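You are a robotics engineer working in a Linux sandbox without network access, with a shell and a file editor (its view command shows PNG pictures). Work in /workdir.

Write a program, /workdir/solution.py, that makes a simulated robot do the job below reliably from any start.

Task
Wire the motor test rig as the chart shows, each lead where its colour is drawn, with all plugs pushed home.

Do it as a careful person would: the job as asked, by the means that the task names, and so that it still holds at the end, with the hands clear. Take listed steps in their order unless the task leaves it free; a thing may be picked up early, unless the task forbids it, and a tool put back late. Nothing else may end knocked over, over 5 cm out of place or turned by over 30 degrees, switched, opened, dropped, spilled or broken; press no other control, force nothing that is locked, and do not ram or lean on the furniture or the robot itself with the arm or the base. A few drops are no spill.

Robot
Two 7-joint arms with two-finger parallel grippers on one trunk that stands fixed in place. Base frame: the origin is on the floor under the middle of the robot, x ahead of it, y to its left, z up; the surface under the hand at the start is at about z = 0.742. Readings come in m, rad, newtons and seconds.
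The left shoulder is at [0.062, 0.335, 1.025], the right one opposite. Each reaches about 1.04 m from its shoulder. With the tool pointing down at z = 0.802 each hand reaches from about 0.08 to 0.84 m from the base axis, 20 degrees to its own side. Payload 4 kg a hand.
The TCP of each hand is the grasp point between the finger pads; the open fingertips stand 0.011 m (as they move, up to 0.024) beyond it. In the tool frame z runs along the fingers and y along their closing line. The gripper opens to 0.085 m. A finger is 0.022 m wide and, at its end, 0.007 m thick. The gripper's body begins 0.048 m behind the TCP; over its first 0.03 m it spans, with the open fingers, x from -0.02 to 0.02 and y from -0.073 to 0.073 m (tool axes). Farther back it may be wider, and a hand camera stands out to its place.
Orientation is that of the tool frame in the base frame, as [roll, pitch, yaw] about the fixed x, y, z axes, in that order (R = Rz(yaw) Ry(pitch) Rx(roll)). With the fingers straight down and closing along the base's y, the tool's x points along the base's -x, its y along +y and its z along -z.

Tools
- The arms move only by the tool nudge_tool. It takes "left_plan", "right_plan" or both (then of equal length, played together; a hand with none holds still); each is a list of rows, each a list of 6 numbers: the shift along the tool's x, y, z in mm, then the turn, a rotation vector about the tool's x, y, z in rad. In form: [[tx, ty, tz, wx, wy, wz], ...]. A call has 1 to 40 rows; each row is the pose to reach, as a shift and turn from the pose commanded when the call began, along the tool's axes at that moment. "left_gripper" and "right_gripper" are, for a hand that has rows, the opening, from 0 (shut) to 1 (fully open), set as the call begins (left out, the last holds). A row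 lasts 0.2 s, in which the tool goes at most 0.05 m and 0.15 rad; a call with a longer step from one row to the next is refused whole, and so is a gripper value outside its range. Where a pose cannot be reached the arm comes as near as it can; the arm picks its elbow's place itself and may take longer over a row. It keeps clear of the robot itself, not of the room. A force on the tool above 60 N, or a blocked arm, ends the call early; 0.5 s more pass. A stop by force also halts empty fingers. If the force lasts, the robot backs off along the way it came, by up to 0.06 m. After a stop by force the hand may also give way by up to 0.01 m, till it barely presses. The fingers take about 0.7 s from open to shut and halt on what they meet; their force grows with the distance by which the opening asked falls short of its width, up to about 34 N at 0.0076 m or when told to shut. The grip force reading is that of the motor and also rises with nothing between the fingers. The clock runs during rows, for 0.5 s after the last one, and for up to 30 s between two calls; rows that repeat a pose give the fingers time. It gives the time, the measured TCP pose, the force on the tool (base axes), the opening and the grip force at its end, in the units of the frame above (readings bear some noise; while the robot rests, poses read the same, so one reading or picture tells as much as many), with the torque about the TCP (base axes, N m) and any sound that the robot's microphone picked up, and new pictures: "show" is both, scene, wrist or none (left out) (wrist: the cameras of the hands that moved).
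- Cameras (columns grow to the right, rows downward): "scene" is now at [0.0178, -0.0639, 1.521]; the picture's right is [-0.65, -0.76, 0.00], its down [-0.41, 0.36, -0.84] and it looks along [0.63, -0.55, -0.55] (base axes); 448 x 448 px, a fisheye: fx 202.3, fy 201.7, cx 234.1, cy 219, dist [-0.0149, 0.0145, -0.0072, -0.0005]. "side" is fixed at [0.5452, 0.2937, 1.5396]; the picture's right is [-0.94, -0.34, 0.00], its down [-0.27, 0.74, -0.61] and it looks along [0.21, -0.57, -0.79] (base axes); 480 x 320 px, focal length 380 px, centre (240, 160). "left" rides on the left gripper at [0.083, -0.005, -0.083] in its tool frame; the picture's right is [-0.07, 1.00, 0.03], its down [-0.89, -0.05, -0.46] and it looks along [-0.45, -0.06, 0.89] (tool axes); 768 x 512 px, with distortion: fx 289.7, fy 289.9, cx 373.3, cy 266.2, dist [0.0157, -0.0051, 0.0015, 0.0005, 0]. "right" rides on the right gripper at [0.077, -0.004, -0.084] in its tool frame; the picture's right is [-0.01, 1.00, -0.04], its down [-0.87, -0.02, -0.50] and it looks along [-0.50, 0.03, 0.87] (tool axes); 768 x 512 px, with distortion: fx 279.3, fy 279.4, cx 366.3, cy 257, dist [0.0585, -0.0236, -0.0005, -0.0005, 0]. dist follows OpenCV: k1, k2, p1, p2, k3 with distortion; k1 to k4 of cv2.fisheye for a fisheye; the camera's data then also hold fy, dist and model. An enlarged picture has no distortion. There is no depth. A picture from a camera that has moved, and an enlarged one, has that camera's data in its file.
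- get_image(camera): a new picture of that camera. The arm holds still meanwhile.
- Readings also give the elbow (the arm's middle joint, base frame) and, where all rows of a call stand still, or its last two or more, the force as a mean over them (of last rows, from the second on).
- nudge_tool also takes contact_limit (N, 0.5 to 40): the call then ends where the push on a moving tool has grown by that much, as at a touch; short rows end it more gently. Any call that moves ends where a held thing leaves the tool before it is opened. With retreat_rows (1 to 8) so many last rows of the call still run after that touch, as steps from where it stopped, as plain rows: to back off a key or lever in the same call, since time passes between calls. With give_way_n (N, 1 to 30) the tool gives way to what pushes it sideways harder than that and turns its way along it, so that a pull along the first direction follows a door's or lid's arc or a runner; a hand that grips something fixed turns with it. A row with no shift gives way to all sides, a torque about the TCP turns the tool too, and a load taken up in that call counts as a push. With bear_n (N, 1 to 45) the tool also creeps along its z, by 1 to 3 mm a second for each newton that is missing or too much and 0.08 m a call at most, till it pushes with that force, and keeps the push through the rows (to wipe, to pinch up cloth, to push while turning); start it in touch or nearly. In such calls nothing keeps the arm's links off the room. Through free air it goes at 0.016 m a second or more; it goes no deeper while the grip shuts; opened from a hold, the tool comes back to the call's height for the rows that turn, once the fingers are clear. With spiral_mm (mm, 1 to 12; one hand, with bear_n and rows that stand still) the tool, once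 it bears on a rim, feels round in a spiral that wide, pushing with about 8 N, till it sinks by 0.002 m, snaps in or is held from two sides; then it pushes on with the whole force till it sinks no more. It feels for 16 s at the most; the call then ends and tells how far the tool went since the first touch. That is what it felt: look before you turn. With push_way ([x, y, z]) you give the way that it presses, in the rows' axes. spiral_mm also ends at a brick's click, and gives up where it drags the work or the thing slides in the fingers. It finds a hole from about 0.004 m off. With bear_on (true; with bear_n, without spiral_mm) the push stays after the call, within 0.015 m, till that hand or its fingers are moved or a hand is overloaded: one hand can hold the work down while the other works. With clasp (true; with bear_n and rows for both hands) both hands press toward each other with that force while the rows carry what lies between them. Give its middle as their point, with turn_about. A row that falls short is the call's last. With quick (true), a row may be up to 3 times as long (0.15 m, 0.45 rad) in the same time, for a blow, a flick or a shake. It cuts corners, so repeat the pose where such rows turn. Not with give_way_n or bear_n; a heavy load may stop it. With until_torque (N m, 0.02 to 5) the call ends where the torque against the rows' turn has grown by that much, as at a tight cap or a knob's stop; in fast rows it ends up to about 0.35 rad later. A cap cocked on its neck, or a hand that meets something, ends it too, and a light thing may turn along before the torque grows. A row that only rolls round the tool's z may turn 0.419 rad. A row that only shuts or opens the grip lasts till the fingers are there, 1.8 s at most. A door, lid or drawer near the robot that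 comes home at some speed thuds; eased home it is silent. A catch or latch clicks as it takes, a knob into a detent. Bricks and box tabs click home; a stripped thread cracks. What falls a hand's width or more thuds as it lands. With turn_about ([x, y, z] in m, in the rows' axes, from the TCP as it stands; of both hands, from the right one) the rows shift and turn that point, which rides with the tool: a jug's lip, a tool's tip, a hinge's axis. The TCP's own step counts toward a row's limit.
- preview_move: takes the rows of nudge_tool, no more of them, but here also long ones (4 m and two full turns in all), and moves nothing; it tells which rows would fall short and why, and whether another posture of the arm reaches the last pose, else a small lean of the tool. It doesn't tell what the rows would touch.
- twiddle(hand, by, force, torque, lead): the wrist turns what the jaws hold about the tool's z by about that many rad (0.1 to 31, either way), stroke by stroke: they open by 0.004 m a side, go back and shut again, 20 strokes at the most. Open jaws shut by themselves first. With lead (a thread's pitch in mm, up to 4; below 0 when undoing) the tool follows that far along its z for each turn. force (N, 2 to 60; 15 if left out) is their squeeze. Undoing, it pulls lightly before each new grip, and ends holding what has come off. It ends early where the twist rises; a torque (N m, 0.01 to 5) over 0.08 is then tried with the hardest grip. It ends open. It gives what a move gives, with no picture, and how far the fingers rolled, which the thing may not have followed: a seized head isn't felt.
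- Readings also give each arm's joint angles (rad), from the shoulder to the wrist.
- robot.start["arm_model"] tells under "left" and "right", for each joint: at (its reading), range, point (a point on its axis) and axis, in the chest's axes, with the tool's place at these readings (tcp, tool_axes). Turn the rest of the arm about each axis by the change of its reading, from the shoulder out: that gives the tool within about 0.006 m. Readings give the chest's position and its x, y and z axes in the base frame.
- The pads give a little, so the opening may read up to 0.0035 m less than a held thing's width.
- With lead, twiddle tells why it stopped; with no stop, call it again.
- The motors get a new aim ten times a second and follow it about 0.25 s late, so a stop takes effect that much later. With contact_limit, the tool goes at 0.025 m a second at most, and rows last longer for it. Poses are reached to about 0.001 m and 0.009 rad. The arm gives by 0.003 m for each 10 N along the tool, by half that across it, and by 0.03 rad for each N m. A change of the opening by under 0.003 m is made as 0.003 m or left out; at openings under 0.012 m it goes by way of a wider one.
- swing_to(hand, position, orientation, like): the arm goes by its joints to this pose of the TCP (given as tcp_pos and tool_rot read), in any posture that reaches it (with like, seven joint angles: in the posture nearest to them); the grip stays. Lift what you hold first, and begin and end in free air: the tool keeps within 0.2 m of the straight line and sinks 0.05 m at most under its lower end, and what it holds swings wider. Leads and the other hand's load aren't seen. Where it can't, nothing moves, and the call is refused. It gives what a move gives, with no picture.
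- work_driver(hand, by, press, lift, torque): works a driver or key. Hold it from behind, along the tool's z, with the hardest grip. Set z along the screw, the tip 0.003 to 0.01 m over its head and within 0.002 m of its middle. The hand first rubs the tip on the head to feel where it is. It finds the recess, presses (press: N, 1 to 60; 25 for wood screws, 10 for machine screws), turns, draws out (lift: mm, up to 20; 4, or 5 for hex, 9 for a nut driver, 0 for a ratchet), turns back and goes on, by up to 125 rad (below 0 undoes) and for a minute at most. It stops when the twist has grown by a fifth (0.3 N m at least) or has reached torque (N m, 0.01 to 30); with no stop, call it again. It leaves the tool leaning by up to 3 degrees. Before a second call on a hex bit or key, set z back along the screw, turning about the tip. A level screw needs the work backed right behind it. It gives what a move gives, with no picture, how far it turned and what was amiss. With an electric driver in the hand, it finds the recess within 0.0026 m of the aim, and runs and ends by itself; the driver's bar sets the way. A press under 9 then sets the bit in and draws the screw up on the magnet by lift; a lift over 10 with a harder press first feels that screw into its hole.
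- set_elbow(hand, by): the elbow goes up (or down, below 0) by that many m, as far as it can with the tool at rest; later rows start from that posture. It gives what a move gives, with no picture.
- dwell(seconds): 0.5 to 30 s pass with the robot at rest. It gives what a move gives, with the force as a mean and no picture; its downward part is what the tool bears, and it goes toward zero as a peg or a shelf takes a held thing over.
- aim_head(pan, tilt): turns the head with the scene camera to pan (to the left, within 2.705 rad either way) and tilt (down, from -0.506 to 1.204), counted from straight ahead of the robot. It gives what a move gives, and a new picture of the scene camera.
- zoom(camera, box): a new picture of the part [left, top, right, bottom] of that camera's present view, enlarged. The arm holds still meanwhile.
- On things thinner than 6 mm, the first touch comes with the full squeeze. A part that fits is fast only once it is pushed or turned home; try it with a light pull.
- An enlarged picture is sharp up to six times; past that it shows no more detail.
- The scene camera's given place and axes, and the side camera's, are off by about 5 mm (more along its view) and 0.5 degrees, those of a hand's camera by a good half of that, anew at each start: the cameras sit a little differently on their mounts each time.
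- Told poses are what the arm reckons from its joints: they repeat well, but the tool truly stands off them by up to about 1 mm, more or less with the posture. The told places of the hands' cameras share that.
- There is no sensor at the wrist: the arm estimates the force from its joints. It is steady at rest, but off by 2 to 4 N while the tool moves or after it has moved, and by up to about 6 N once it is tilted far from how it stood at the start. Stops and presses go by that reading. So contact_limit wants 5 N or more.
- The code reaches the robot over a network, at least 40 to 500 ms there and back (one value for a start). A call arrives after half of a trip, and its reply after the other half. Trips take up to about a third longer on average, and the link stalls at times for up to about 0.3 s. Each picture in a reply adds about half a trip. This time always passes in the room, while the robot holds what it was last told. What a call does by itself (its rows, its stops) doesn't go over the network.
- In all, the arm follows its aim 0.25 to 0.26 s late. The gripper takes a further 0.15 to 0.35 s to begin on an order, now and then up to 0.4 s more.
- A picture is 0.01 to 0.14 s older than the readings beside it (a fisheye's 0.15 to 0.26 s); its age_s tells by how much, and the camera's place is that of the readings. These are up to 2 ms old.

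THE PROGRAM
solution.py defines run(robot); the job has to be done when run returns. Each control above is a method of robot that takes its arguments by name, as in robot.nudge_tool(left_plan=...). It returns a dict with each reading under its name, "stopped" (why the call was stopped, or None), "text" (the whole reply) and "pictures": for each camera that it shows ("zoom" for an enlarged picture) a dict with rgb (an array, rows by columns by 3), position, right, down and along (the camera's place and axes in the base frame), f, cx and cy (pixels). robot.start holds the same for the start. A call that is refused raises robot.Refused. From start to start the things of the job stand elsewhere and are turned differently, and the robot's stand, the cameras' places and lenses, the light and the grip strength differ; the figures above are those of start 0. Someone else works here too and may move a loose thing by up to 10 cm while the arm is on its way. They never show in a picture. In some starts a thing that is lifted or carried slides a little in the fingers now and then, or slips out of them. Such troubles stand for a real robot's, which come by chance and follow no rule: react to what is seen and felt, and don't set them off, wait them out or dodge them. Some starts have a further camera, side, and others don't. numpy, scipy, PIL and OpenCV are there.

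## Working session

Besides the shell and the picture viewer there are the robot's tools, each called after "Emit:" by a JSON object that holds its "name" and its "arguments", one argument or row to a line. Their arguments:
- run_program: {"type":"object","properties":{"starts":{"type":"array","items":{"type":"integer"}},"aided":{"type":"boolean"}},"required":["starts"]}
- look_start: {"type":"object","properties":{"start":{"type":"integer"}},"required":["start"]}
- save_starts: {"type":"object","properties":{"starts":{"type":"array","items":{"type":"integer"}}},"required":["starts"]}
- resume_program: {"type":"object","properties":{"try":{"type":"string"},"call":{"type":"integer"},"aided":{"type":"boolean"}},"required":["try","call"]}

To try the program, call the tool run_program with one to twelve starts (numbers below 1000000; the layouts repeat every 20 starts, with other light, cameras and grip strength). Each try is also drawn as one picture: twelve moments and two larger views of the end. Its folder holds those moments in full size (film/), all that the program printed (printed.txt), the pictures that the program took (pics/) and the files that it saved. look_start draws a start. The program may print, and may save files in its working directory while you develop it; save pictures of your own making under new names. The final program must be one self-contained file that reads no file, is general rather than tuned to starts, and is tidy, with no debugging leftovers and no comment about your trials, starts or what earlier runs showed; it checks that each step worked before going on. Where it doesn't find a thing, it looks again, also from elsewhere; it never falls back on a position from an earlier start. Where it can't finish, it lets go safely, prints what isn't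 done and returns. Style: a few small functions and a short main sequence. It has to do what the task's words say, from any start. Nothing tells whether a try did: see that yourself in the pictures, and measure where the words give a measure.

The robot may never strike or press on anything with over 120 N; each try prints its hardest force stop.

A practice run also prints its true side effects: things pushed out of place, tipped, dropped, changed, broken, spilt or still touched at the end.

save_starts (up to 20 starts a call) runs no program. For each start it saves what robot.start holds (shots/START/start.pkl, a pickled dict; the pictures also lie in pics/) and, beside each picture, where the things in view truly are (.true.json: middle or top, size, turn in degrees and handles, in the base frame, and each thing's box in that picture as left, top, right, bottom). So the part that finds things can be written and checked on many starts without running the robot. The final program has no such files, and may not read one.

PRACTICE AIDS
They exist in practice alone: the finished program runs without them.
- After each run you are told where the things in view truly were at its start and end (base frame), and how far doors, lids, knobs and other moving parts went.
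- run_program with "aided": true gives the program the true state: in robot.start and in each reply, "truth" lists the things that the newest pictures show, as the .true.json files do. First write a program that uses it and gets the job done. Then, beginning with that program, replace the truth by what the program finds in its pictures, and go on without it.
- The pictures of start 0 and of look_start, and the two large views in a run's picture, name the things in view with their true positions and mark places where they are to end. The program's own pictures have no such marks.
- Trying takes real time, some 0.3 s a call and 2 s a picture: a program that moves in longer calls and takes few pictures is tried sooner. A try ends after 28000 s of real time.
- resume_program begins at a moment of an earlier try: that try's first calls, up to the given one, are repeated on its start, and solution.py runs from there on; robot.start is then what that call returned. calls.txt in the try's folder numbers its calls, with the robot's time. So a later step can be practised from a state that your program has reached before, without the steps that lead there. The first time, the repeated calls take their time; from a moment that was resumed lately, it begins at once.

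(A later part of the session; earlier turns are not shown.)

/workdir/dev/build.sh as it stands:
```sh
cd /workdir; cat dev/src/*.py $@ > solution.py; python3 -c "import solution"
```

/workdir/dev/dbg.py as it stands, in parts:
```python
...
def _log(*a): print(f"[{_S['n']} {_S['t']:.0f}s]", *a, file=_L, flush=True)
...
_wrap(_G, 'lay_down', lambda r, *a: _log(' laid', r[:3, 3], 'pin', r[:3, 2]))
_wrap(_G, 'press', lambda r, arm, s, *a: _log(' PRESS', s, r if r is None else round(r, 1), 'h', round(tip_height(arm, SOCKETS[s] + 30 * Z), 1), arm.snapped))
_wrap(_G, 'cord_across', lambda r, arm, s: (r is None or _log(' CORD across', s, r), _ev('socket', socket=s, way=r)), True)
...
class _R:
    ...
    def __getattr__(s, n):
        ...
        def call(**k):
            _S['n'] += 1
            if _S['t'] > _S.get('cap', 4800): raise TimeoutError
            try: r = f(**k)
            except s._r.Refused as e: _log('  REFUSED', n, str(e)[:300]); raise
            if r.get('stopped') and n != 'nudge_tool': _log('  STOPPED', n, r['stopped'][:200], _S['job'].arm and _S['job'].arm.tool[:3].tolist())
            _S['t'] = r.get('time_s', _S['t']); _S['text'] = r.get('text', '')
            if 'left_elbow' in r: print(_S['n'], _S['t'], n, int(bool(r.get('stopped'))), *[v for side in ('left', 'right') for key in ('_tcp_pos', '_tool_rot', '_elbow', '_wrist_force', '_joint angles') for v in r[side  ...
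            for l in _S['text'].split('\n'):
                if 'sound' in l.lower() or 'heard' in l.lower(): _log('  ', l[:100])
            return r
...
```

```bash
cd /workdir; sed -i "s/_wrap(_G, 'press', lambda r, arm, s, \*a:/_wrap(_G, 'press', lambda r, arm, s, *a, **k:/" dev/dbg.py; grep -c "s, \*a, \*\*k: _log(' PRESS'" dev/dbg.py
sed -i "s/_S.get('cap', 4800)/_S.get('cap', 6000)/" dev/dbg.py
cp dev/old/solution041.py solution.py
cat > dev/t91.py <<'E'
import sys,glob,pickle,numpy as np
from scipy.spatial.transform import Rotation
np.set_printoptions(precision=2,suppress=True,linewidth=220)
lim=float(sys.argv[2]) if len(sys.argv)>2 else 200
for d in sorted(glob.glob(f'runs/{int(sys.argv[1]):03d}_*')):
    rows=[l.split() for l in open(d+'/joints.txt')]
    tz=[float(l.split()[-1]) for l in open(d+'/log.txt') if ' felt ' in l][-1]
    out=[];lo=[999,999];lw=[999,999];ms=[0,0]
    for r in rows:
        v=np.array(r[4:42],float).reshape(2,19)
        for k,s in enumerate((1,-1)):
            tcp,rot,el,F,q=v[k,:3]*1000,v[k,3:6],v[k,6:9]*1000,v[k,9:12],v[k,12:]
            R=Rotation.from_euler('xyz',rot).as_matrix(); w=tcp-309.5*R[:,2]; sh=np.array([60,332*s,1025])
            a=(w-sh)/np.linalg.norm(w-sh); aside=np.cross(a,[0,0,1]); aside/=np.linalg.norm(aside); up=np.cross(aside,a)
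            sw=np.arctan2((el-sh)@aside,(el-sh)@up)
            lo[k]=min(lo[k],el[2]-tz); lw[k]=min(lw[k],w[2]-tz); ms[k]=max(ms[k],abs(sw))
            if el[2]-tz<lim: out.append(f"  {r[0]} {r[1]} {r[2]} st{r[3]} {'LR'[k]} elbow {(el-[0,0,tz]).round()} wrist {(w-[0,0,tz]).round()} sw {sw:.2f} F {F} q {q} {'/'.join(r[42].split('/')[-3:])}")
    print(d,'lowest elbow',np.round(lo),'wrist',np.round(lw),'swivel',np.round(ms,2),len(out)); print(*out[:int(sys.argv[3]) if len(sys.argv)>3 else 6],sep='\n') if out else None
E
python3 dev/t91.py 43; grep -h REFUSED runs/03[89]_*/log.txt | cut -c1-220 | sed 's/^\[[^]]*\]//' | sed 's/[0-9.]\+/N/g' | sort | uniq -c | sort -rn | head
```

```text
1
runs/043_start702 lowest elbow [339. 418.] wrist [263. 240.] swivel [1.34 1.09] 0
runs/043_start710 lowest elbow [332. 486.] wrist [237. 367.] swivel [1.3  1.34] 0
runs/043_start711 lowest elbow [393. 373.] wrist [247.  85.] swivel [1.14 0.58] 0
runs/043_start712 lowest elbow [447. 433.] wrist [282. 367.] swivel [1.04 0.93] 0
runs/043_start713 lowest elbow [379. 417.] wrist [275. 203.] swivel [1.23 0.84] 0
runs/043_start722 lowest elbow [279. 415.] wrist [241. 236.] swivel [1.49 1.11] 0
     83    REFUSED swing_to it found no way there; nothing moved
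```

```bash
cd /workdir; python3 - <<'E'
import json,numpy as np,cv2
j=json.load(open('runs/041_start702/pics/012_scene.json'))
K=np.array([[j['f'],0,j['cx']],[0,j['fy'],j['cy']],[0,0,1]])
for name,px,c,r in (('elbow',(367,274),np.array([60,-332,1025]),420.8),):
    p=cv2.fisheye.undistortPoints(np.array([[px]],float),K,np.array(j['dist']))[0,0]
    d=p[0]*np.array(j['right'])+p[1]*np.array(j['down'])+j['along']; d/=np.linalg.norm(d)
    o=1000*np.array(j['position'])-c
    b=o@d; disc=b*b-(o@o-r*r)
    print(name,[ (c+o+(-b+s*np.sqrt(max(disc,0)))*d-[0,0,731]).round() for s in (-1,1)],disc)
E
awk '$1>=695 && $1<=760 {printf "%s:%.1f%s ", $1, $2-p, ($4=="nudge_tool"?"":substr($4,1,2))} {p=$2}' runs/041_start702/calls.txt; echo; echo
awk '$1>=776 && $1<=803 {printf "%s:%.1f%s ", $1, $2-p, ($4=="nudge_tool"?"":substr($4,1,2))} {p=$2}' runs/041_start702/calls.txt; echo; echo
awk '$1>=902 && $1<=935 {printf "%s:%.1f%s ", $1, $2-p, ($4=="nudge_tool"?"":substr($4,1,2))} {p=$2}' runs/041_start702/calls.txt; echo; echo
awk '$1>=1190 && $1<=1283 {printf "%s:%.1f%s ", $1, $2-p, ($4=="nudge_tool"?"":substr($4,1,2))} {p=$2}' runs/041_start702/calls.txt; echo; echo
awk '$1>=1497 && $1<=1532 {printf "%s:%.1f%s ", $1, $2-p, ($4=="nudge_tool"?"":substr($4,1,2))} {p=$2}' runs/041_start702/calls.txt; echo
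grep -H "passed its limit\|was blocked (hand" runs/03[5-9]_*/log.txt | sed 's/the force on the tool passed its limit/LIM/; s/(the readings are from after the stop)//' | cut -c6-230
```

```text
elbow [array([  65., -198.,  693.]), array([ 179., -732.,  349.])] 103928.49121449742
695:1.2 696:3.7 697:2.7 698:1.8 699:0.0zo 700:1.6 701:2.9 702:3.0 703:1.6 704:1.4 705:1.4 706:0.8 707:2.6 708:2.4 709:1.4 710:1.0 711:2.2 712:1.2 713:1.2 714:1.2 715:1.2 716:1.2 717:1.2 718:1.2 719:1.9 720:1.0 721:1.6 722:0.1zo 723:2.0 724:0.1zo 725:1.9 726:0.1zo 727:5.0 728:0.1zo 729:1.5 730:0.1zo 731:1.6 732:0.1zo 733:4.4 734:0.1zo 735:1.9 736:0.1zo 737:1.8 738:0.1zo 739:5.6 740:0.1zo 741:1.8 742:1.5 743:2.0 744:2.2 745:0.8 746:1.2 747:0.7 748:1.2 749:0.8 750:1.2 751:1.4 752:1.6 753:3.5 754:4.9 755:2.8 756:1.2 757:1.4 758:1.8 759:0.9 760:2.6 

776:0.1zo 777:4.6 778:4.4 779:3.4 780:1.8 781:0.1zo 782:1.5 783:3.8 784:1.6 785:1.4 786:1.9 787:0.8 788:2.6 789:2.6 790:1.6 791:1.0 792:2.4 793:1.2 794:1.2 795:1.2 796:1.2 797:1.2 798:1.2 799:2.0 800:1.0 801:2.2 802:0.0zo 803:2.7 

902:0.1zo 903:5.8 904:4.9 905:5.0 906:1.8 907:0.1zo 908:1.9 909:3.1 910:4.5 911:1.2 912:1.4 913:1.4 914:0.8 915:2.8 916:2.2 917:1.2 918:1.0 919:0.8 920:1.8 921:1.0 922:1.1 923:1.0 924:1.0 925:0.8 926:1.0 927:0.8 928:1.0 929:1.1 930:1.0 931:0.8 932:0.8 933:0.8 934:1.0 935:0.8 

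1190:0.1zo 1191:3.1 1192:0.0zo 1193:5.3 1194:2.6 1195:2.7 1196:1.1 1197:2.2 1198:1.4 1199:1.6 1200:3.2 1201:0.1zo 1202:4.2 1203:3.4 1204:0.6sw 1205:1.2 1206:3.7 1207:3.2 1208:1.8 1209:1.5 1210:1.4 1211:1.6 1212:3.1 1213:1.6 1214:2.3sw 1215:0.8 1216:2.6 1217:2.5 1218:1.4 1219:1.0 1220:2.2 1221:1.2 1222:1.2 1223:1.2 1224:1.2 1225:1.1 1226:1.2 1227:1.2 1228:1.2 1229:1.2 1230:1.4 1231:2.2 1232:1.0 1233:1.6 1234:0.1zo 1235:3.1 1236:0.1zo 1237:2.1 1238:0.0zo 1239:5.1 1240:0.1zo 1241:2.0 1242:1.8 1243:0.1zo 1244:2.5 1245:0.0zo 1246:6.1 1247:1.2sw 1248:2.4 1249:1.6 1250:0.1zo 1251:2.6 1252:0.1zo 1253:2.4 1254:0.1zo 1255:4.0 1256:0.1zo 1257:3.2 1258:0.1zo 1259:3.0 1260:0.1zo 1261:4.1 1262:0.1zo 1263:2.6 1264:2.4sw 1265:0.1zo 1266:2.2 1267:0.1zo 1268:5.0 1269:3.4 1270:2.4sw 1271:1.2 1272:2.9 1273:5.9sw 1274:2.0 1275:0.1zo 1276:1.6 1277:0.1zo 1278:1.9 1279:0.1zo 1280:3.7 1281:0.1zo 1282:2.7 1283:0.1zo 

1497:0.1zo 1498:5.5 1499:2.9 1500:2.0 1501:1.8 1502:0.1zo 1503:1.5 1504:3.3 1505:17.2 1506:2.1 1507:1.4 1508:1.4 1509:0.8 1510:2.6 1511:1.9 1512:1.8sw 1513:1.0 1514:2.4 1515:1.4 1516:1.0 1517:2.3 1518:1.2 1519:1.2 1520:1.2 1521:1.2 1522:1.2 1523:1.2 1524:1.2 1525:1.2 1526:1.1 1527:2.1 1528:1.0 1529:1.6 1530:0.1zo 1531:2.9 1532:0.0zo 
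036_start405/log.txt:[49 105s]   play {'contact_limit': 8} LIM at 60 N (the readings are from after the   at [-180.   -23.6   63.9] d [-0.   0.4 10.1] F [-3.2 -1.2  2.4] w 0.0
038_start500/log.txt:[242 542s]   play {} the arm was blocked (hand on something outside)  at [-148.8 -128.5  207.8] d [  9.5 -40.5  11.2] F [-0.6  0.3 -6.5] w 37.2
038_start500/log.txt:[243 544s]   play {} the arm was blocked (hand on something outside)  at [-147.8 -136.7  218.8] d [ -4.  -23.6  36.2] F [ 0.2  1.2 -6.1] w 37.2
038_start500/log.txt:[681 1427s]   STOPPED swing_to stopped (right hand): the arm was blocked (hand on something outside); the commanded pose is now the measured one [[-0.05307673946934779, 0.9965393680692897, 0.0639698961650
038_start500/log.txt:[682 1433s]   play {} LIM at 72 N (the readings are from after the   at [50.  15.2 65. ] d [-100.7  -33.8  -40.8] F [-7.4  4.2 -2.7] w 58.8
038_start514/log.txt:[554 1202s]   play {} LIM at 79 N (the readings are from after the   at [301.3 -75.8 175.9] d [-119.1   -2.3  -14.5] F [-23.6   5.8  -9.1] w 0.0
038_start514/log.txt:[834 1806s]   play {} LIM at 60 N (the readings are from after the   at [104.  165.7  37.1] d [-0.7  1.3  5.4] F [1.1 1.  2. ] w 12.0
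038_start514/log.txt:[998 2192s]   STOPPED swing_to stopped (right hand): LIM at 70 N ; the commanded pose is now the measured one [[-0.02958870141275233, 0.999036853241135, 0.032401768697980726, -7.314203718166482], [0.71170
038_start515/log.txt:[50 103s]   play {'contact_limit': 8} LIM at 60 N (the readings are from after the   at [-180.1  -23.4   63.8] d [-0.1  0.6 10. ] F [-1.2  0.8  1.3] w 0.0
039_start603/log.txt:[399 865s]   play {} LIM at 60 N (the readings are from after the   at [-219.9    0.4   93.9] d [-1.7  2.5 14.7] F [0.4 0.4 1. ] w 0.0
039_start605/log.txt:[335 737s]   play {} LIM at 60 N (the readings are from after the   at [72.4 -1.5 93.9] d [-0.6  1.1  9.9] F [ 1.  -1.4 -0.1] w 0.0
039_start605/log.txt:[1358 2996s]   play {} LIM at 60 N (the readings are from after the   at [-73.5   0.   94.1] d [-0.4  2.2 10.9] F [ 0.3 -0.7  0.7] w 0.0
```

```bash
cd /workdir; sh dev/build.sh dev/dbg.py; grep -n "_wrap(_G, 'press'" solution.py | cut -c1-90; grep -n "firm=\|leeway=\|hoisting=" dev/src/*.py | cut -c1-150
```

```text
1465:_wrap(_G, 'press', lambda r, arm, s, *a, **k: _log(' PRESS', s, r if r is None else r
dev/src/60_plan.py:83:def insertions(arm, grasp, sockets, leeway=0):
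dev/src/70_hands.py:129:    plan = min(insertions(arm, grasp._replace(held=held), [socket], leeway=4), key=COST, default=None)
dev/src/80_job.py:162:            proud = press(self.arm, socket, firm=turns > 1)
dev/src/80_job.py:198:    def try_plug(self, colour, hoisting=False):
dev/src/80_job.py:215:                self.try_plug(self.chart[socket], hoisting=socket in own)
```

Emit:
{"name": "run_program", "arguments": {
  "starts": [702,722,742,710,711,712,713,714]
}}

```text
start 702: the program ran to its end; ended at 1885 s after 958 calls; force stops 3, the hardest at 60 N; side effects: none; picture: runs/044_start702/film.png
truly, at the start (base frame, m): black lead middle [0.865, -0.175, 0.737]; black plug middle [0.867, -0.233, 0.737], turned -108.0 degrees; black plug middle [0.828, -0.137, 0.737], turned 90.0 degrees; red lead middle [0.779, -0.262, 0.735]; red plug middle [0.761, -0.08, 0.737], turned -84.0 degrees; red plug middle [0.779, -0.431, 0.737], turned 17.0 degrees; orange lead middle [0.685, -0.439, 0.75]; orange plug middle [0.67, -0.353, 0.741], turned -119.0 degrees; orange plug middle [0.618, -0.539, 0.738], turned 67.0 degrees; yellow lead middle [0.748, -0.567, 0.75]; yellow plug middle [0.696, -0.512, 0.737], turned -115.0 degrees; yellow plug middle [0.696, -0.61, 0.737], turned 97.0 degrees; blue lead middle [0.691, -0.391, 0.743]; blue plug middle [0.749, -0.234, 0.737], turned 21.0 degrees; blue plug middle [0.622, -0.519, 0.751], turned 150.0 degrees; knurled nut middle [0.586, 0.127, 0.738], turned -142.0 degrees
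truly, at the end (base frame, m): black lead middle [0.638, -0.232, 0.776]; black plug middle [0.576, -0.33, 0.777], turned -102.0 degrees; black plug middle [0.614, -0.127, 0.777], turned -116.0 degrees; red lead middle [0.643, -0.206, 0.777]; red plug middle [0.595, -0.231, 0.777], turned -124.0 degrees; red plug middle [0.607, -0.167, 0.777], turned -124.0 degrees; orange lead middle [0.595, -0.392, 0.785]; orange plug middle [0.569, -0.369, 0.777], turned -104.0 degrees; orange plug middle [0.585, -0.272, 0.777], turned -166.0 degrees; yellow lead middle [0.59, -0.491, 0.786]; yellow plug middle [0.538, -0.522, 0.777], turned -162.0 degrees; yellow plug middle [0.559, -0.417, 0.777], turned -152.0 degrees; blue lead middle [0.572, -0.499, 0.783]; blue plug middle [0.553, -0.454, 0.777], turned -113.0 degrees; blue plug middle [0.53, -0.554, 0.777], turned 2.0 degrees
All plugs are home.
sim 1885 real 2326 cpu 120

start 722: the program ran to its end; ended at 2003 s after 995 calls; force stops 0; side effects: none; picture: runs/044_start722/film.png
truly, at the start (base frame, m): black lead middle [0.865, -0.175, 0.737]; black plug middle [0.867, -0.233, 0.737], turned -108.0 degrees; black plug middle [0.828, -0.137, 0.737], turned 91.0 degrees; red lead middle [0.778, -0.262, 0.735]; red plug middle [0.759, -0.079, 0.737], turned -84.0 degrees; red plug middle [0.779, -0.431, 0.737], turned 19.0 degrees; orange lead middle [0.687, -0.439, 0.742]; orange plug middle [0.672, -0.353, 0.741], turned -115.0 degrees; orange plug middle [0.62, -0.54, 0.737], turned 67.0 degrees; yellow lead middle [0.747, -0.567, 0.75]; yellow plug middle [0.696, -0.512, 0.737], turned -116.0 degrees; yellow plug middle [0.696, -0.61, 0.737], turned 97.0 degrees; blue lead middle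 [0.694, -0.391, 0.741]; blue plug middle [0.749, -0.233, 0.737], turned 128.0 degrees; blue plug middle [0.629, -0.523, 0.746], turned 162.0 degrees; crossbar middle [0.682, 0.264, 0.741], turned -102.0 degrees
truly, at the end (base frame, m): black lead middle [0.62, -0.233, 0.779]; black plug middle [0.577, -0.329, 0.777], turned -93.0 degrees; black plug middle [0.615, -0.125, 0.777], turned -92.0 degrees; red lead middle [0.638, -0.223, 0.781]; red plug middle [0.595, -0.231, 0.777], turned -126.0 degrees; red plug middle [0.607, -0.165, 0.777], turned -104.0 degrees; orange lead middle [0.626, -0.355, 0.772]; orange plug middle [0.569, -0.369, 0.777], turned -104.0 degrees; orange plug middle [0.587, -0.27, 0.777], turned -130.0 degrees; yellow lead middle [0.589, -0.471, 0.782]; yellow plug middle [0.559, -0.417, 0.777], turned -149.0 degrees; yellow plug middle [0.541, -0.518, 0.777], turned -85.0 degrees; blue lead middle [0.582, -0.511, 0.782]; blue plug middle [0.532, -0.554, 0.777], turned -36.0 degrees; blue plug middle [0.552, -0.449, 0.777], turned -38.0 degrees
All plugs are home.
sim 2003 real 2361 cpu 135

start 742: the program ran to its end; ended at 6032 s after 2386 calls; force stops 0; side effects: none; picture: runs/044_start742/film.png
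truly, at the start (base frame, m): black lead middle [0.865, -0.175, 0.737]; black plug middle [0.867, -0.233, 0.737], turned -108.0 degrees; black plug middle [0.828, -0.137, 0.737], turned 91.0 degrees; red lead middle [0.778, -0.262, 0.735]; red plug middle [0.76, -0.08, 0.737], turned -84.0 degrees; red plug middle [0.778, -0.431, 0.737], turned 25.0 degrees; orange lead middle [0.686, -0.439, 0.743]; orange plug middle [0.67, -0.355, 0.741], turned -118.0 degrees; orange plug middle [0.619, -0.539, 0.739], turned -10.0 degrees; yellow lead middle [0.747, -0.567, 0.75]; yellow plug middle [0.696, -0.513, 0.737], turned -115.0 degrees; yellow plug middle [0.696, -0.61, 0.737], turned 97.0 degrees; blue lead middle [0.691, -0.388, 0.742]; blue plug middle [0.751, -0.234, 0.737], turned 17.0 degrees; blue plug middle [0.618, -0.502, 0.757], turned 133.0 degrees; crossbar middle [0.682, 0.264, 0.741], turned -102.0 degrees
truly, at the end (base frame, m): black lead middle [0.649, -0.22, 0.772]; black plug middle [0.613, -0.129, 0.777], turned -149.0 degrees; black plug middle [0.576, -0.327, 0.777], turned -62.0 degrees; red lead middle [0.651, -0.212, 0.798]; red plug middle [0.721, -0.218, 0.749], turned -124.0 degrees; red plug middle [0.594, -0.232, 0.777], turned -139.0 degrees; orange lead middle [0.686, -0.441, 0.739]; orange plug middle [0.661, -0.357, 0.737], turned -40.0 degrees; orange plug middle [0.619, -0.54, 0.737], turned 66.0 degrees; yellow lead middle [0.747, -0.567, 0.75]; yellow plug middle [0.696, -0.513, 0.737], turned -115.0 degrees; yellow plug middle [0.696, -0.61, 0.737], turned 97.0 degrees; blue lead middle [0.705, -0.397, 0.74]; blue plug middle [0.733, -0.236, 0.737], turned 124.0 degrees; blue plug middle [0.624, -0.504, 0.747], turned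 137.0 degrees
TIME [0, 2, 4]
sim 6032 real 6446 cpu 450

start 710: the program ran to its end; ended at 1626 s after 819 calls; force stops 0; side effects: none; picture: runs/044_start710/film.png
truly, at the start (base frame, m): black lead middle [0.776, -0.178, 0.763]; black plug middle [0.792, -0.134, 0.755], turned 130.0 degrees; black plug middle [0.665, -0.176, 0.757], turned -11.0 degrees; red lead middle [0.714, -0.265, 0.752]; red plug middle [0.765, -0.118, 0.755], turned 76.0 degrees; red plug middle [0.617, -0.399, 0.757], turned -11.0 degrees; orange lead middle [0.652, -0.327, 0.785]; orange plug middle [0.647, -0.212, 0.758], turned 162.0 degrees; orange plug middle [0.63, -0.356, 0.755], turned -178.0 degrees; yellow lead middle [0.728, -0.472, 0.756]; yellow plug middle [0.649, -0.42, 0.757], turned 138.0 degrees; yellow plug middle [0.643, -0.499, 0.777], turned -101.0 degrees; blue lead middle [0.762, -0.483, 0.755]; blue plug middle [0.767, -0.343, 0.755], turned -10.0 degrees; blue plug middle [0.685, -0.636, 0.755], turned 62.0 degrees; knurled nut middle [0.566, 0.057, 0.756], turned -61.0 degrees
truly, at the end (base frame, m): black lead middle [0.574, -0.223, 0.792]; black plug middle [0.582, -0.133, 0.795], turned -1.0 degrees; black plug middle [0.543, -0.344, 0.795], turned 164.0 degrees; red lead middle [0.584, -0.27, 0.815]; red plug middle [0.576, -0.18, 0.795], turned -164.0 degrees; red plug middle [0.566, -0.243, 0.795], turned -123.0 degrees; orange lead middle [0.554, -0.343, 0.8]; orange plug middle [0.54, -0.383, 0.795], turned -140.0 degrees; orange plug middle [0.56, -0.28, 0.795], turned -100.0 degrees; yellow lead middle [0.577, -0.504, 0.794]; yellow plug middle [0.512, -0.533, 0.795], turned -125.0 degrees; yellow plug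 middle [0.532, -0.426, 0.795], turned -103.0 degrees; blue lead middle [0.584, -0.533, 0.797]; blue plug middle [0.505, -0.572, 0.795], turned -120.0 degrees; blue plug middle [0.524, -0.467, 0.795], turned -129.0 degrees
All plugs are home.
sim 1626 real 2018 cpu 115

start 711: the program ran to its end; ended at 1807 s after 948 calls; force stops 0; side effects: none; picture: runs/044_start711/film.png
truly, at the start (base frame, m): black lead middle [0.856, 0.053, 0.757]; black plug middle [0.762, 0.028, 0.752], turned 50.0 degrees; black plug middle [0.813, 0.001, 0.754], turned -84.0 degrees; red lead middle [0.736, -0.133, 0.755]; red plug middle [0.699, -0.189, 0.756], turned 148.0 degrees; red plug middle [0.705, -0.05, 0.754], turned -2.0 degrees; orange lead middle [0.737, -0.369, 0.751]; orange plug middle [0.71, -0.344, 0.752], turned -168.0 degrees; orange plug middle [0.691, -0.478, 0.756], turned 153.0 degrees; yellow lead middle [0.77, -0.409, 0.758]; yellow plug middle [0.781, -0.558, 0.752], turned 125.0 degrees; yellow plug middle [0.708, -0.295, 0.754], turned -79.0 degrees; blue lead middle [0.808, -0.544, 0.753]; blue plug middle [0.71, -0.533, 0.752], turned 49.0 degrees; blue plug middle [0.747, -0.577, 0.752], turned 142.0 degrees; black detector middle [0.677, 0.12, 0.758], turned -46.0 degrees
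truly, at the end (base frame, m): black lead middle [0.679, -0.14, 0.782]; black plug middle [0.625, -0.053, 0.792], turned -126.0 degrees; black plug middle [0.62, -0.258, 0.792], turned -93.0 degrees; red lead middle [0.654, -0.141, 0.801]; red plug middle [0.622, -0.158, 0.792], turned -131.0 degrees; red plug middle [0.625, -0.09, 0.792], turned -92.0 degrees; orange lead middle [0.687, -0.248, 0.787]; orange plug middle [0.617, -0.3, 0.792], turned -137.0 degrees; orange plug middle [0.621, -0.196, 0.792], turned -104.0 degrees; yellow lead middle [0.681, -0.394, 0.792]; yellow plug middle [0.616, -0.345, 0.792], turned -123.0 degrees; yellow plug middle [0.613, -0.448, 0.792], turned -51.0 degrees; blue lead middle [0.69, -0.436, 0.785]; blue plug middle [0.614, -0.386, 0.792], turned -141.0 degrees; blue plug middle [0.612, -0.492, 0.792], turned -114.0 degrees
All plugs are home.
sim 1807 real 2118 cpu 144

start 712: the program ran to its end; ended at 1785 s after 886 calls; force stops 1, the hardest at 60 N; side effects: none; picture: runs/044_start712/film.png
truly, at the start (base frame, m): black lead middle [0.843, -0.056, 0.745]; black plug middle [0.784, -0.003, 0.743], turned 96.0 degrees; black plug middle [0.775, -0.165, 0.743], turned -88.0 degrees; red lead middle [0.715, -0.189, 0.746]; red plug middle [0.696, -0.33, 0.743], turned -39.0 degrees; red plug middle [0.725, -0.146, 0.765], turned -91.0 degrees; orange lead middle [0.725, -0.139, 0.752]; orange plug middle [0.76, -0.273, 0.744], turned -150.0 degrees; orange plug middle [0.688, -0.029, 0.745], turned -1.0 degrees; yellow lead middle [0.781, -0.508, 0.746]; yellow plug middle [0.701, -0.493, 0.744], turned 178.0 degrees; yellow plug middle [0.705, -0.544, 0.744], turned 115.0 degrees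; blue lead middle [0.678, -0.411, 0.745]; blue plug middle [0.64, -0.5, 0.745], turned 119.0 degrees; blue plug middle [0.693, -0.292, 0.743], turned 154.0 degrees; knurled nut middle [0.557, 0.159, 0.745], turned -92.0 degrees
truly, at the end (base frame, m): black lead middle [0.671, -0.114, 0.784]; black plug middle [0.605, -0.002, 0.783], turned -108.0 degrees; black plug middle [0.602, -0.209, 0.783], turned -111.0 degrees; red lead middle [0.664, -0.123, 0.777]; red plug middle [0.605, -0.041, 0.783], turned -96.0 degrees; red plug middle [0.604, -0.106, 0.783], turned -93.0 degrees; orange lead middle [0.661, -0.188, 0.779]; orange plug middle [0.602, -0.249, 0.783], turned -110.0 degrees; orange plug middle [0.602, -0.148, 0.784], turned -127.0 degrees; yellow lead middle [0.632, -0.336, 0.797]; yellow plug middle [0.597, -0.297, 0.783], turned 176.0 degrees; yellow plug middle [0.598, -0.404, 0.783], turned -148.0 degrees; blue lead middle [0.631, -0.355, 0.791]; blue plug middle [0.599, -0.441, 0.783], turned -103.0 degrees; blue plug middle [0.601, -0.334, 0.783], turned -97.0 degrees
All plugs are home.
sim 1785 real 2218 cpu 156

start 713: the program ran to its end; ended at 2015 s after 1053 calls; force stops 0; side effects: none; picture: runs/044_start713/film.png
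truly, at the start (base frame, m): black lead middle [0.726, -0.197, 0.748]; black plug middle [0.692, -0.09, 0.746], turned -149.0 degrees; black plug middle [0.785, -0.151, 0.746], turned 121.0 degrees; red lead middle [0.696, 0.028, 0.759]; red plug middle [0.688, 0.029, 0.747], turned -10.0 degrees; red plug middle [0.689, 0.073, 0.749], turned -145.0 degrees; orange lead middle [0.765, -0.041, 0.752]; orange plug middle [0.751, 0.06, 0.746], turned 55.0 degrees; orange plug middle [0.688, -0.181, 0.75], turned -172.0 degrees; yellow lead middle [0.719, -0.419, 0.753]; yellow plug middle [0.676, -0.47, 0.746], turned 174.0 degrees; yellow plug middle [0.766, -0.497, 0.746], turned -70.0 degrees; blue lead middle [0.783, -0.408, 0.747]; blue plug middle [0.818, -0.454, 0.746], turned -175.0 degrees; blue plug middle [0.725, -0.361, 0.749], turned -179.0 degrees; knurled nut middle [0.619, 0.196, 0.748], turned -133.0 degrees
truly, at the end (base frame, m): black lead middle [0.664, -0.114, 0.779]; black plug middle [0.609, -0.193, 0.786], turned -123.0 degrees; black plug middle [0.605, 0.013, 0.786], turned -146.0 degrees; red lead middle [0.65, -0.016, 0.798]; red plug middle [0.607, -0.086, 0.787], turned -41.0 degrees; red plug middle [0.606, -0.027, 0.786], turned -137.0 degrees; orange lead middle [0.66, -0.18, 0.786]; orange plug middle [0.608, -0.132, 0.786], turned -138.0 degrees; orange plug middle [0.61, -0.231, 0.786], turned -92.0 degrees; yellow lead middle [0.613, -0.354, 0.8]; yellow plug middle [0.611, -0.387, 0.786], turned -147.0 degrees; yellow plug middle [0.604, -0.275, 0.786], turned 59.0 degrees; blue lead middle [0.587, -0.369, 0.791]; blue plug middle [0.609, -0.32, 0.786], turned -157.0 degrees; blue plug middle [0.61, -0.42, 0.786], turned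 -17.0 degrees
All plugs are home.
sim 2015 real 2400 cpu 135

start 714: the program ran to its end; ended at 1660 s after 872 calls; force stops 0; side effects: none; picture: runs/044_start714/film.png
truly, at the start (base frame, m): black lead middle [0.761, -0.23, 0.752]; black plug middle [0.77, -0.163, 0.753], turned 90.0 degrees; black plug middle [0.662, -0.305, 0.757], turned 91.0 degrees; red lead middle [0.824, -0.234, 0.752]; red plug middle [0.801, -0.084, 0.753], turned 150.0 degrees; red plug middle [0.796, -0.326, 0.754], turned 97.0 degrees; orange lead middle [0.678, -0.368, 0.759]; orange plug middle [0.659, -0.246, 0.758], turned -100.0 degrees; orange plug middle [0.632, -0.485, 0.757], turned 87.0 degrees; yellow lead middle [0.648, -0.592, 0.76]; yellow plug middle [0.619, -0.575, 0.753], turned 18.0 degrees; yellow plug middle [0.641, -0.662, 0.753], turned -139.0 degrees; blue lead middle [0.743, -0.571, 0.754]; blue plug middle [0.674, -0.565, 0.755], turned -18.0 degrees; blue plug middle [0.79, -0.58, 0.756], turned 152.0 degrees; knurled nut middle [0.594, 0.018, 0.754], turned -119.0 degrees
truly, at the end (base frame, m): black lead middle [0.618, -0.261, 0.803]; black plug middle [0.601, -0.154, 0.793], turned -111.0 degrees; black plug middle [0.569, -0.36, 0.793], turned -128.0 degrees; red lead middle [0.616, -0.254, 0.81]; red plug middle [0.593, -0.196, 0.793], turned -160.0 degrees; red plug middle [0.585, -0.255, 0.793], turned -61.0 degrees; orange lead middle [0.621, -0.364, 0.792]; orange plug middle [0.58, -0.296, 0.793], turned -93.0 degrees; orange plug middle [0.56, -0.401, 0.793], turned -179.0 degrees; yellow lead middle [0.555, -0.501, 0.794]; yellow plug middle [0.555, -0.446, 0.793], turned -147.0 degrees; yellow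 plug middle [0.541, -0.55, 0.793], turned -118.0 degrees; blue lead middle [0.559, -0.532, 0.811]; blue plug middle [0.543, -0.482, 0.793], turned 94.0 degrees; blue plug middle [0.534, -0.591, 0.793], turned -134.0 degrees
All plugs are home.
sim 1660 real 2251 cpu 120
```

```bash
cd /workdir; cp dev/old/solution041.py solution.py; python3 dev/t91.py 44 200 3; grep -H "passed its limit\|was blocked\|thud" runs/044_*/log.txt | sed 's/the force on the tool passed its limit/LIM/; s/(the readings are from after the//' | cut -c6-170; grep -v "  swing\|  scan\|play\|pushed" runs/044_start742/log.txt | cut -c1-150 | awk 'NR>30' | head -70
```

```text
runs/044_start702 lowest elbow [338. 321.] wrist [261.  85.] swivel [1.34 1.36] 0
runs/044_start710 lowest elbow [336. 348.] wrist [238.  81.] swivel [1.29 1.37] 0
runs/044_start711 lowest elbow [394. 255.] wrist [245.  50.] swivel [1.13 1.48] 0
runs/044_start712 lowest elbow [452. 288.] wrist [283.  67.] swivel [1.03 1.25] 0
runs/044_start713 lowest elbow [402. 190.] wrist [276.  71.] swivel [1.14 1.29] 2
  302 630.3 nudge_tool st1 R elbow [ 313. -653.  190.] wrist [ 374. -368.   71.] sw 1.29 F [ 0.8  0.5 -0.7] q [-0.89  1.81 -0.94  2.06  1.13 -0.69  0.87] advance/insert/move
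  303 631.6 nudge_tool st0 R elbow [ 313. -653.  190.] wrist [ 375. -369.   71.] sw 1.29 F [ 0.   0.1 -1.3] q [-0.89  1.81 -0.94  2.06  1.13 -0.69  0.87] insert/let_go/grip
runs/044_start714 lowest elbow [347. 326.] wrist [245.  62.] swivel [1.3  1.28] 0
runs/044_start722 lowest elbow [258. 212.] wrist [238.  28.] swivel [1.56 1.06] 0
runs/044_start742 lowest elbow [209. 242.] wrist [236.  91.] swivel [1.74 1.95] 0
044_start702/log.txt:[160 350s]   play {} LIM at 60 N    at [-220.9    0.3   93.9] d [-3.5  4.1 17.5] F [-0.4  0.   0.2] w 0.0
044_start702/log.txt:[810 1636s]   play {} LIM at 60 N    at [-115.7    0.5   93.9] d [-0.6  3.3 12.8] F [ 0.5  0.1 -0.1] w 0.0
044_start702/log.txt:[900 1799s]   play {} LIM at 60 N    at [72.8  0.1 93.6] d [ 0.7  2.3 12.1] F [-0.2 -0.2  2.1] w 0.0
044_start712/log.txt:[750 1516s]   play {} LIM at 60 N    at [-13.8  -0.4  93.7] d [-2.5  3.1 18. ] F [-0.4 -1.1  2.3] w 0.0
044_start742/log.txt:[425 1090s]   play {'contact_limit': 14} the arm was blocked  at [-180.7   91.8   81. ] d [ 24.2 -52.6  -4. ] F [ 9.  -5.  -3.1] w 11.9
044_start742/log.txt:[2300 5839s]   play {} the arm was blocked  at [-81.3  24.  106.1] d [ -4.8 -12.2 -33.9] F [-0.9 -2.3 -0.5] w 36.3
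[259 638s] INSPECT right black 0.83 at [-185.9  169.6    6.6] pin [ 0.1 -1.   0. ] sl [1.  0.1 0.2]  moved 2
[259 638s]  plan 6.1 grasp 0.9 o21 sq1 slant -96.6 z [ 0.1  0.1 -1. ] socket None None
[267 659s]  picked w 11.9 miss [ 0.4  0.  -1.2] F [ 0.2  1.  -2. ]
[275 683s]  laid [-22.6 177.1   7.4] pin [-0.8  0.6 -0. ]
[275 683s]  left [-22.6 177.1   7.4]
[286 709s] INSPECT right black 0.78 at [-21.7 178.6   6.8] pin [-0.9  0.5 -0. ] sl [-0.5 -0.9  0.2]  moved 2
[286 709s]  plan 2.8 grasp 1.0 o20 sq1 slant -55.5 z [-0.6  0.1 -0.8] socket 0 [0. 1.]
[288 719s]  CORD across 0 [-0.9  0.3 -0. ]
[296 733s]  CORD across 0 [-0.9  0.3 -0. ]
[303 745s]  CORD across 0 [-0.9  0.4 -0. ]
[314 766s] INSPECT right black 0.77 at [-21.8 178.5   6.8] pin [-0.9  0.5 -0. ] sl [-0.5 -0.9  0.2]  moved 0
[314 766s]  plan 2.7 grasp 1.1 o20 sq1 slant -61.9 z [-0.5  0.  -0.9] socket 0 [0. 1.]
[321 788s]  picked w 11.9 miss [0.1 0.  0.2] F [-1.2  0.7 -1.9]
[323 792s]  in hand 0.72 d [0.2 0.1 0.3] tip(plug axes) [ 0.1  1.2 -0. ] slant -61.9 -64.5 w 11.9
[328 808s]  in hand 0.76 d [-0.7  0.3  0.2] tip(plug axes) [0.2 0.8 0.7] slant -64.5 -65.6 w 11.9
[333 832s]  in hand 0.75 d [-0.1  0.3  0.5] tip(plug axes) [ 0.3 -0.3  0.3] slant -65.6 -65.8 w 11.9
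[337 857s] SETBACK the pin did not find the socket < run wire_all wire try_plug attempt advance insert
[347 880s]  laid [-189.7  170.4    9.6] pin [-0.8  0.6 -0. ]
[347 880s]  left [-189.7  170.4    9.6]
[356 906s]  PRESS 0 None h -13.3 False
[366 928s] INSPECT right black 0.67 at [-184.8  176.9    8.2] pin [-0.2  1.  -0.2] sl [-1.  -0.1  0.2]  moved 8
[366 928s]  plan 2.5 grasp 1.1 o21 sq1 slant -69.0 z [-0.1  0.1 -1. ] socket 0 [0.2 1. ]
[368 936s]  CORD across 0 [-0.9  0.3 -0. ]
[376 950s]  CORD across 0 [-0.9  0.4 -0. ]
[383 962s]  CORD across 0 [-0.9  0.4 -0. ]
[394 981s] INSPECT right black 0.63 at [-184.3  177.2    8.8] pin [-0.2  1.  -0.1] sl [-1.  -0.2  0.2]  moved 1
[394 981s]  plan 2.6 grasp 1.4 o20 sq1 slant -61.6 z [-0.2  0.3 -0.9] socket 0 [0. 1.]
[402 1006s]  picked w 11.9 miss [-1.1  0.  -0.3] F [-0.5  0.2 -2.3]
[404 1010s]  in hand 0.46 d [1.  0.4 1.6] tip(plug axes) [ 0.4 -4.3 -0.2] slant -61.6 -57.4 w 11.9
[411 1027s]  in hand 0.40 d [0. 0. 0.] tip(plug axes) [0. 0. 0.] slant -57.4 -57.4 w 11.9
[416 1051s]  in hand 0.43 d [-0.3  0.4 -0. ] tip(plug axes) [ 0.2 -0.9  0.2] slant -57.4 -55.6 w 11.9
[420 1076s] SETBACK the pin did not find the socket < run wire_all wire try_plug attempt advance insert
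[426 1091s] SETBACK the hand was held up on its way < attempt advance put_aside lay_down travel
[432 1109s]  laid [-22.   45.2  51.4] pin [ 0.8  0.6 -0.1]
[432 1109s]  left [-22.   45.2  51.4]
[437 1120s]  PRESS 0 None h -14.3 False
[447 1142s] INSPECT right black 0.42 at [-27.   38.   44.4] pin [ 0.5  0.8 -0. ] sl [-0.8  0.5 -0. ]  moved 11
[447 1142s]  plan 5.3 grasp 1.4 o56 sq0 slant 80.0 z [-0.  0. -1.] socket None None
[460 1170s]  picked w 47.9 miss [0.8 0.  3.6] F [ 1.4  0.8 -0.8]
[467 1190s]  laid [-22.6 176.9   7. ] pin [ 0.3  1.  -0. ]
[467 1190s]  left [-22.6 176.9   7. ]
[473 1201s] INSPECT right black 0.59 at [-25.7 166.1   6.5] pin [ 0.7  0.7 -0. ] sl [-0.7  0.7 -0.2]  moved 11
[473 1201s]  plan 4.0 grasp 1.6 o20 sq1 slant -67.1 z [ 0.4  0.2 -0.9] socket 0 [0.6 0.8]
[475 1210s]  CORD across 0 [-1.   0.3 -0. ]
[483 1226s]  CORD across 0 [-1.   0.3 -0. ]
[490 1238s]  CORD across 0 [-0.9  0.5 -0. ]
[501 1261s] INSPECT right black 0.64 at [-26.3 165.9   6.2] pin [0.7 0.7 0. ] sl [-0.7  0.7 -0.2]  moved 1
[501 1261s]  plan 3.4 grasp 1.6 o21 sq1 slant -63.7 z [ 0.4  0.3 -0.9] socket 0 [0. 1.]
[506 1280s] SETBACK something is in the way of the fingers < wire_all wire try_plug attempt advance pick
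[523 1316s] INSPECT right black 0.65 at [-29.5 170.1   5.6] pin [0.7 0.7 0. ] sl [-0.7  0.7  0.1]  moved 5
[523 1316s]  plan 5.1 grasp 1.2 o32 sq0 slant -81.6 z [ 0.1  0.1 -1. ] socket None None
[538 1357s]  picked w 21.5 miss [-0.2  0.   1.6] F [-0.1  0.  -1.8]
[545 1378s]  laid [-132.5  225.2   10. ] pin [0.1 1.  0. ]
[545 1378s]  left [-132.5  225.2   10. ]
[553 1394s] INSPECT right black 0.79 at [-127.4  213.5    6. ] pin [-0.1  1.  -0. ] sl [-1.  -0.1 -0. ]  moved 13
[553 1394s]  plan 6.0 grasp 3.9 o20 sq1 slant -64.3 z [-0.   0.4 -0.9] socket 0 [0. 1.]
[555 1401s]  CORD across 0 [-0.9  0.4 -0. ]
[563 1415s]  CORD across 0 [-0.9  0.4 -0. ]
[570 1427s]  CORD across 0 [-1.   0.3 -0. ]
[582 1450s] INSPECT right black 0.81 at [-127.6  213.3    6. ] pin [-0.1  1.   0. ] sl [-1.  -0.1  0. ]  moved 0
[582 1450s]  plan 5.0 grasp 3.0 o21 sq1 slant -61.2 z [ 0.   0.5 -0.9] socket 0 [0.2 1. ]
[593 1480s]  picked w 13.5 miss [0.5 0.  0.3] F [ 0.4 -0.6 -1.8]
[595 1484s]  in hand 0.57 d [-1.5  0.9 -0.9] tip(plug axes) [1.  2.2 0.9] slant -61.2 -62.6 w 13.5
[600 1501s]  in hand 0.72 d [ 0.4 -0.8  0.6] tip(plug axes) [-1.5 -2.3 -0.1] slant -62.6 -59.3 w 13.2
[605 1525s]  in hand 0.63 d [1.4 0.2 2.2] tip(plug axes) [-0.7 -7.3 -0.4] slant -59.3 -51.1 w 12.5
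[609 1549s] SETBACK the pin did not find the socket < run wire_all wire try_plug attempt advance insert
[619 1574s]  laid [-192.3  170.6   10.5] pin [ 0.2  1.  -0. ]
[619 1574s]  left [-192.3  170.6   10.5]
[624 1586s]  PRESS 0 None h -13.4 False
[644 1634s] INSPECT right black 0.55 at [-190.3  170.5    7.7] pin [ 0.7  0.7 -0.2] sl [-0.7  0.6 -0.1]  moved 3
```

```bash
cd /workdir; sed -e 's/if el\[2\]-tz<lim:/if w[2]-tz<lim:/' dev/t91.py > dev/t92.py; python3 dev/t92.py 44 60 8 | cut -c1-200 | grep -v lowest; grep -c . runs/044_start742/log.txt; grep "PRESS\|HOIST\|REJECT\|SETBACK" runs/044_start742/log.txt | sed 's/ <.*//; s/SETBACK //; s/ h .*//' | awk 'NR>8' | tr '\n' ';' | cut -c1-2600; echo; grep "CORD" runs/044_start742/log.txt | awk '{printf "%s:%s ", $1,$5}' | tr -d '['; cat dev/vw.py | head -20; sed -n '/^def cord_across/,/^def /p' dev/src/55_looking.py
```

```text
  873 1692.8 nudge_tool st1 R elbow [ 322. -650.  358.] wrist [ 353. -596.   50.] sw 0.22 F [ 2.2 -0.3 -1.8] q [-0.87  1.38 -0.17  1.82  1.52 -1.48  0.08] attempt/advance/insert
  874 1694.2 nudge_tool st0 R elbow [ 322. -650.  358.] wrist [ 354. -596.   50.] sw 0.22 F [ 1.7 -0.2 -1.5] q [-0.87  1.38 -0.17  1.82  1.52 -1.48  0.08] insert/let_go/grip
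  219 482.6 nudge_tool st0 R elbow [232.  45. 212.] wrist [ 351. -180.   28.] sw -1.06 F [ 3.   6.4 -0.9] q [ 1.16  1.76  0.78  1.97 -1.62 -1.58 -2.06] advance/insert/travel
675
[506 1280s] something is in the way of the fingers;[609 1549s] the pin did not find the socket;[624 1586s]  PRESS 0 None;[696 1780s] the pin did not find the socket;[711 1817s]  PRESS 0 None;[714 1828s]  REJECT 4;[734 1889s]  HOISTED;[746 1929s]  PRESS 4 None;[807 2099s] the pin did not find the socket;[827 2150s]  PRESS 0 None;[887 2316s] the pin did not find the socket;[907 2369s]  PRESS 0 None;[985 2550s] the plug has turned too far in the fingers;[996 2577s]  PRESS 4 None;[1095 2806s]  PRESS 4 0;[1156 2979s] the pin did not find the socket;[1175 3035s]  PRESS 0 None;[1223 3141s] something is in the way of the fingers;[1244 3198s] something is in the way of the fingers;[1311 3356s] something is in the way of the fingers;[1442 3706s] the pin did not find the socket;[1457 3745s]  PRESS 0 None;[1536 3954s] the pin did not find the socket;[1552 3994s]  PRESS 0 None;[1731 4435s]  PRESS 0 0;[1792 4598s] the pin did not find the socket;[1812 4659s]  PRESS 2 None;[1895 4877s] the pin did not find the socket;[1915 4928s]  PRESS 2 None;[1969 5037s] the fingers missed the plug;[2032 5202s] the pin did not find the socket;[2050 5249s]  PRESS 1 None;[2164 5538s] the pin did not find the socket;[2180 5578s]  PRESS 1 None;[2234 5690s] the fingers missed the plug;[2300 5839s] the hand was held back as it rose;[2319 5872s]  PRESS 2 0;[2341 5923s] something is in the way of the fingers;[2360 5966s] something is in the way of the fingers;[2377 6004s] end;

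121:0 128:0 135:0 288:0 296:0 303:0 368:0 376:0 383:0 475:0 483:0 490:0 555:0 563:0 570:0 646:0 654:0 661:0 757:0 765:0 772:0 838:0 846:0 853:0 919:0 927:0 934:0 1031:0 1039:0 1046:0 1110:0 1117:0 1124:0 1186:0 1194:0 1201:0 1275:0 1283:0 1290:0 1386:0 1394:0 1401:0 1471:0 1479:0 1486:0 1652:0 1660:0 1667:0 1740:1 1747:1 1754:1 1846:2 1854:2 1861:2 1926:1 1934:1 1941:1 1983:1 1991:1 1998:1 2061:2 2069:2 2076:2 2115:1 2123:1 2130:1 2198:1 2206:1 2213:1 2243:1 2251:1 2258:1 # show views of the events at/after given calls: run start:n[:view] ...
from ev import *
T=[]
for a in sys.argv[2:]:
    s,n,*k=a.split(':')
    e=next(e for e in events(f'{int(sys.argv[1]):03d}_start{s}') if e['n']>=int(n) and e['views'])
    for i in (map(int,k[0]) if k else range(len(e['views']))):
        im=bgr(unpack(e['views'][i]).rgb); im=cv2.resize(im,(600,400),interpolation=cv2.INTER_AREA); cv2.putText(im,f"{s} {e['n']} {e['kind']}",(4,16),0,0.5,(255,0,255),2); T.append(im)
sheet(T,min(3,len(T)))
def cord_across(arm, socket):
    """The way to push a cord that lies across a socket, or None where no sharp edge crosses a ring round it."""
    view = arm.look(SOCKETS[socket], -Z, 210, 30)
    spots = np.outer(np.arange(8.5, 11.1, 0.5), np.exp(1j * np.radians(range(0, 360, 2))))
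    colours = np.float32(view.colours(SOCKETS[socket] + np.dstack([spots.real, spots.imag, 0 * spots.real])))
    colours = logs(colours + 0.3 * colours.max(2, keepdims=True))
    edges = spots[abs(correlate1d(colours, [1, 0, -3, 0, 3, 0, -1], axis=1, mode='wrap')).max(2) > 1]
    if len(edges) < 8:
        return None
    way = np.sqrt(-((edges - edges.mean()) ** 2).sum())
    return unit([way.real, way.imag, 0]) * np.sign(((edges.mean() + 8j) / way).real)
```

```bash
cd /workdir/dev; python3 vw.py 44 742:121 742:328 742:411 742:1740 742:1846 742:2251; head -32 ../runs/044_start742/log.txt | grep -v swing | cut -c1-170; grep "calibrated\|felt" ../runs/044_start7[02]2/log.txt
```

```text
[12 24s] chart [0 1 1 2 0 2 3 4 3 4]
[39 89s] calibrated left [ 570.1 -341.8  731.5] [137.  130.  121.5]
[46 112s]   play {'contact_limit': 8} TOUCH  at [-218.9  -23.8   63.2] d [1.1 0.2 9.5] F [-4.4 -2.4  1.9] w 0.0
[50 122s]   play {'contact_limit': 8} TOUCH  at [-182.1  -26.1   64.2] d [-0.9 -0.1 10.6] F [-1.5 -1.3  2.1] w 0.0
[51 123s]  felt 731.4382438452526
[81 191s] calibrated right [ 567.9 -341.   731.2] [143. 134. 123.]
[85 203s]   play {'contact_limit': 8} TOUCH  at [ 72.6 -23.7  63.7] d [-0.4  0.3 10. ] F [-0.5  0.2  0.1] w 0.0
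[89 213s]   play {'contact_limit': 8} TOUCH  at [ 27.3 -24.5  64.1] d [ 0.3 -0.5 10.4] F [ 0.2  0.7 -0.2] w 0.0
[90 215s]  felt 731.5367682178517
[99 230s] SURVEY [-260  150    0] red 0.98 [-293  159    5] | blue 0.81 [-124  174    8] | black 0.76 [-236  222    5] | blue 0.07 [-126  176   20]
[106 250s] SURVEY [  0 150   0] red 1.00 [ 48 220   6] | blue 0.99 [-124  167    5] | yellow 0.94 [151 167   7] | orange 0.69 [ 10 105   8] | blue 0.57 [151  76  37] | bl
[113 270s] SURVEY [260 150   0] yellow 1.03 [150 159   4] | yellow 1.02 [241 174   6] | orange 0.74 [202  80   7] | orange 0.36 [203  84  17] | blue 0.20 [152  67  34]
[119 291s]   scan [-236.  222.    5.] black 0.90 | red 0.39
[119 291s] INSPECT right black 0.90 at [-235.   220.8    5.7] pin [-0.3  1.   0. ] sl [-1.  -0.3  0. ]  moved 2
[119 291s]  plan 2.5 grasp 1.1 o21 sq1 slant -62.5 z [-0.2  0.4 -0.9] socket 0 [0. 1.]
[121 299s]  CORD across 0 [-0.9  0.4 -0. ]
[128 311s]  CORD across 0 [-1.   0.3 -0. ]
[135 323s]  CORD across 0 [-1.   0.3 -0. ]
[147 344s]   scan [-235.  221.    6.] black 0.91 | red 0.43
[147 344s] INSPECT right black 0.91 at [-234.6  220.5    5.9] pin [-0.3  1.   0. ] sl [-1.  -0.3 -0. ]  moved 1
[147 344s]  plan 2.4 grasp 1.0 o20 sq1 slant -59.1 z [-0.1  0.5 -0.9] socket 0 [0. 1.]
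[155 367s]  picked w 11.9 miss [-0.4  0.  -0.6] F [-1.9 -0.4 -1.3]
[157 371s]  in hand 0.58 d [ 0.1  0.1 -0.1] tip(plug axes) [ 0.1  0.2 -0.1] slant -59.1 -59.5 w 11.9
../runs/044_start702/log.txt:[39 74s] calibrated left [ 571.  -341.6  731.7] [141. 121. 108.]
../runs/044_start702/log.txt:[51 106s]  felt 732.1019431403249
../runs/044_start702/log.txt:[79 159s] calibrated right [ 571.3 -342.1  730.8] [195. 170. 145.]
../runs/044_start702/log.txt:[88 179s]  felt 731.2477329332662
../runs/044_start722/log.txt:[41 79s] calibrated left [ 570.8 -341.1  730.5] [157. 140. 120.]
../runs/044_start722/log.txt:[53 112s]  felt 730.8259305700484
../runs/044_start722/log.txt:[82 167s] calibrated right [ 570.1 -340.8  731.7] [152. 134. 114.]
../runs/044_start722/log.txt:[91 189s]  felt 730.9385768813686
```

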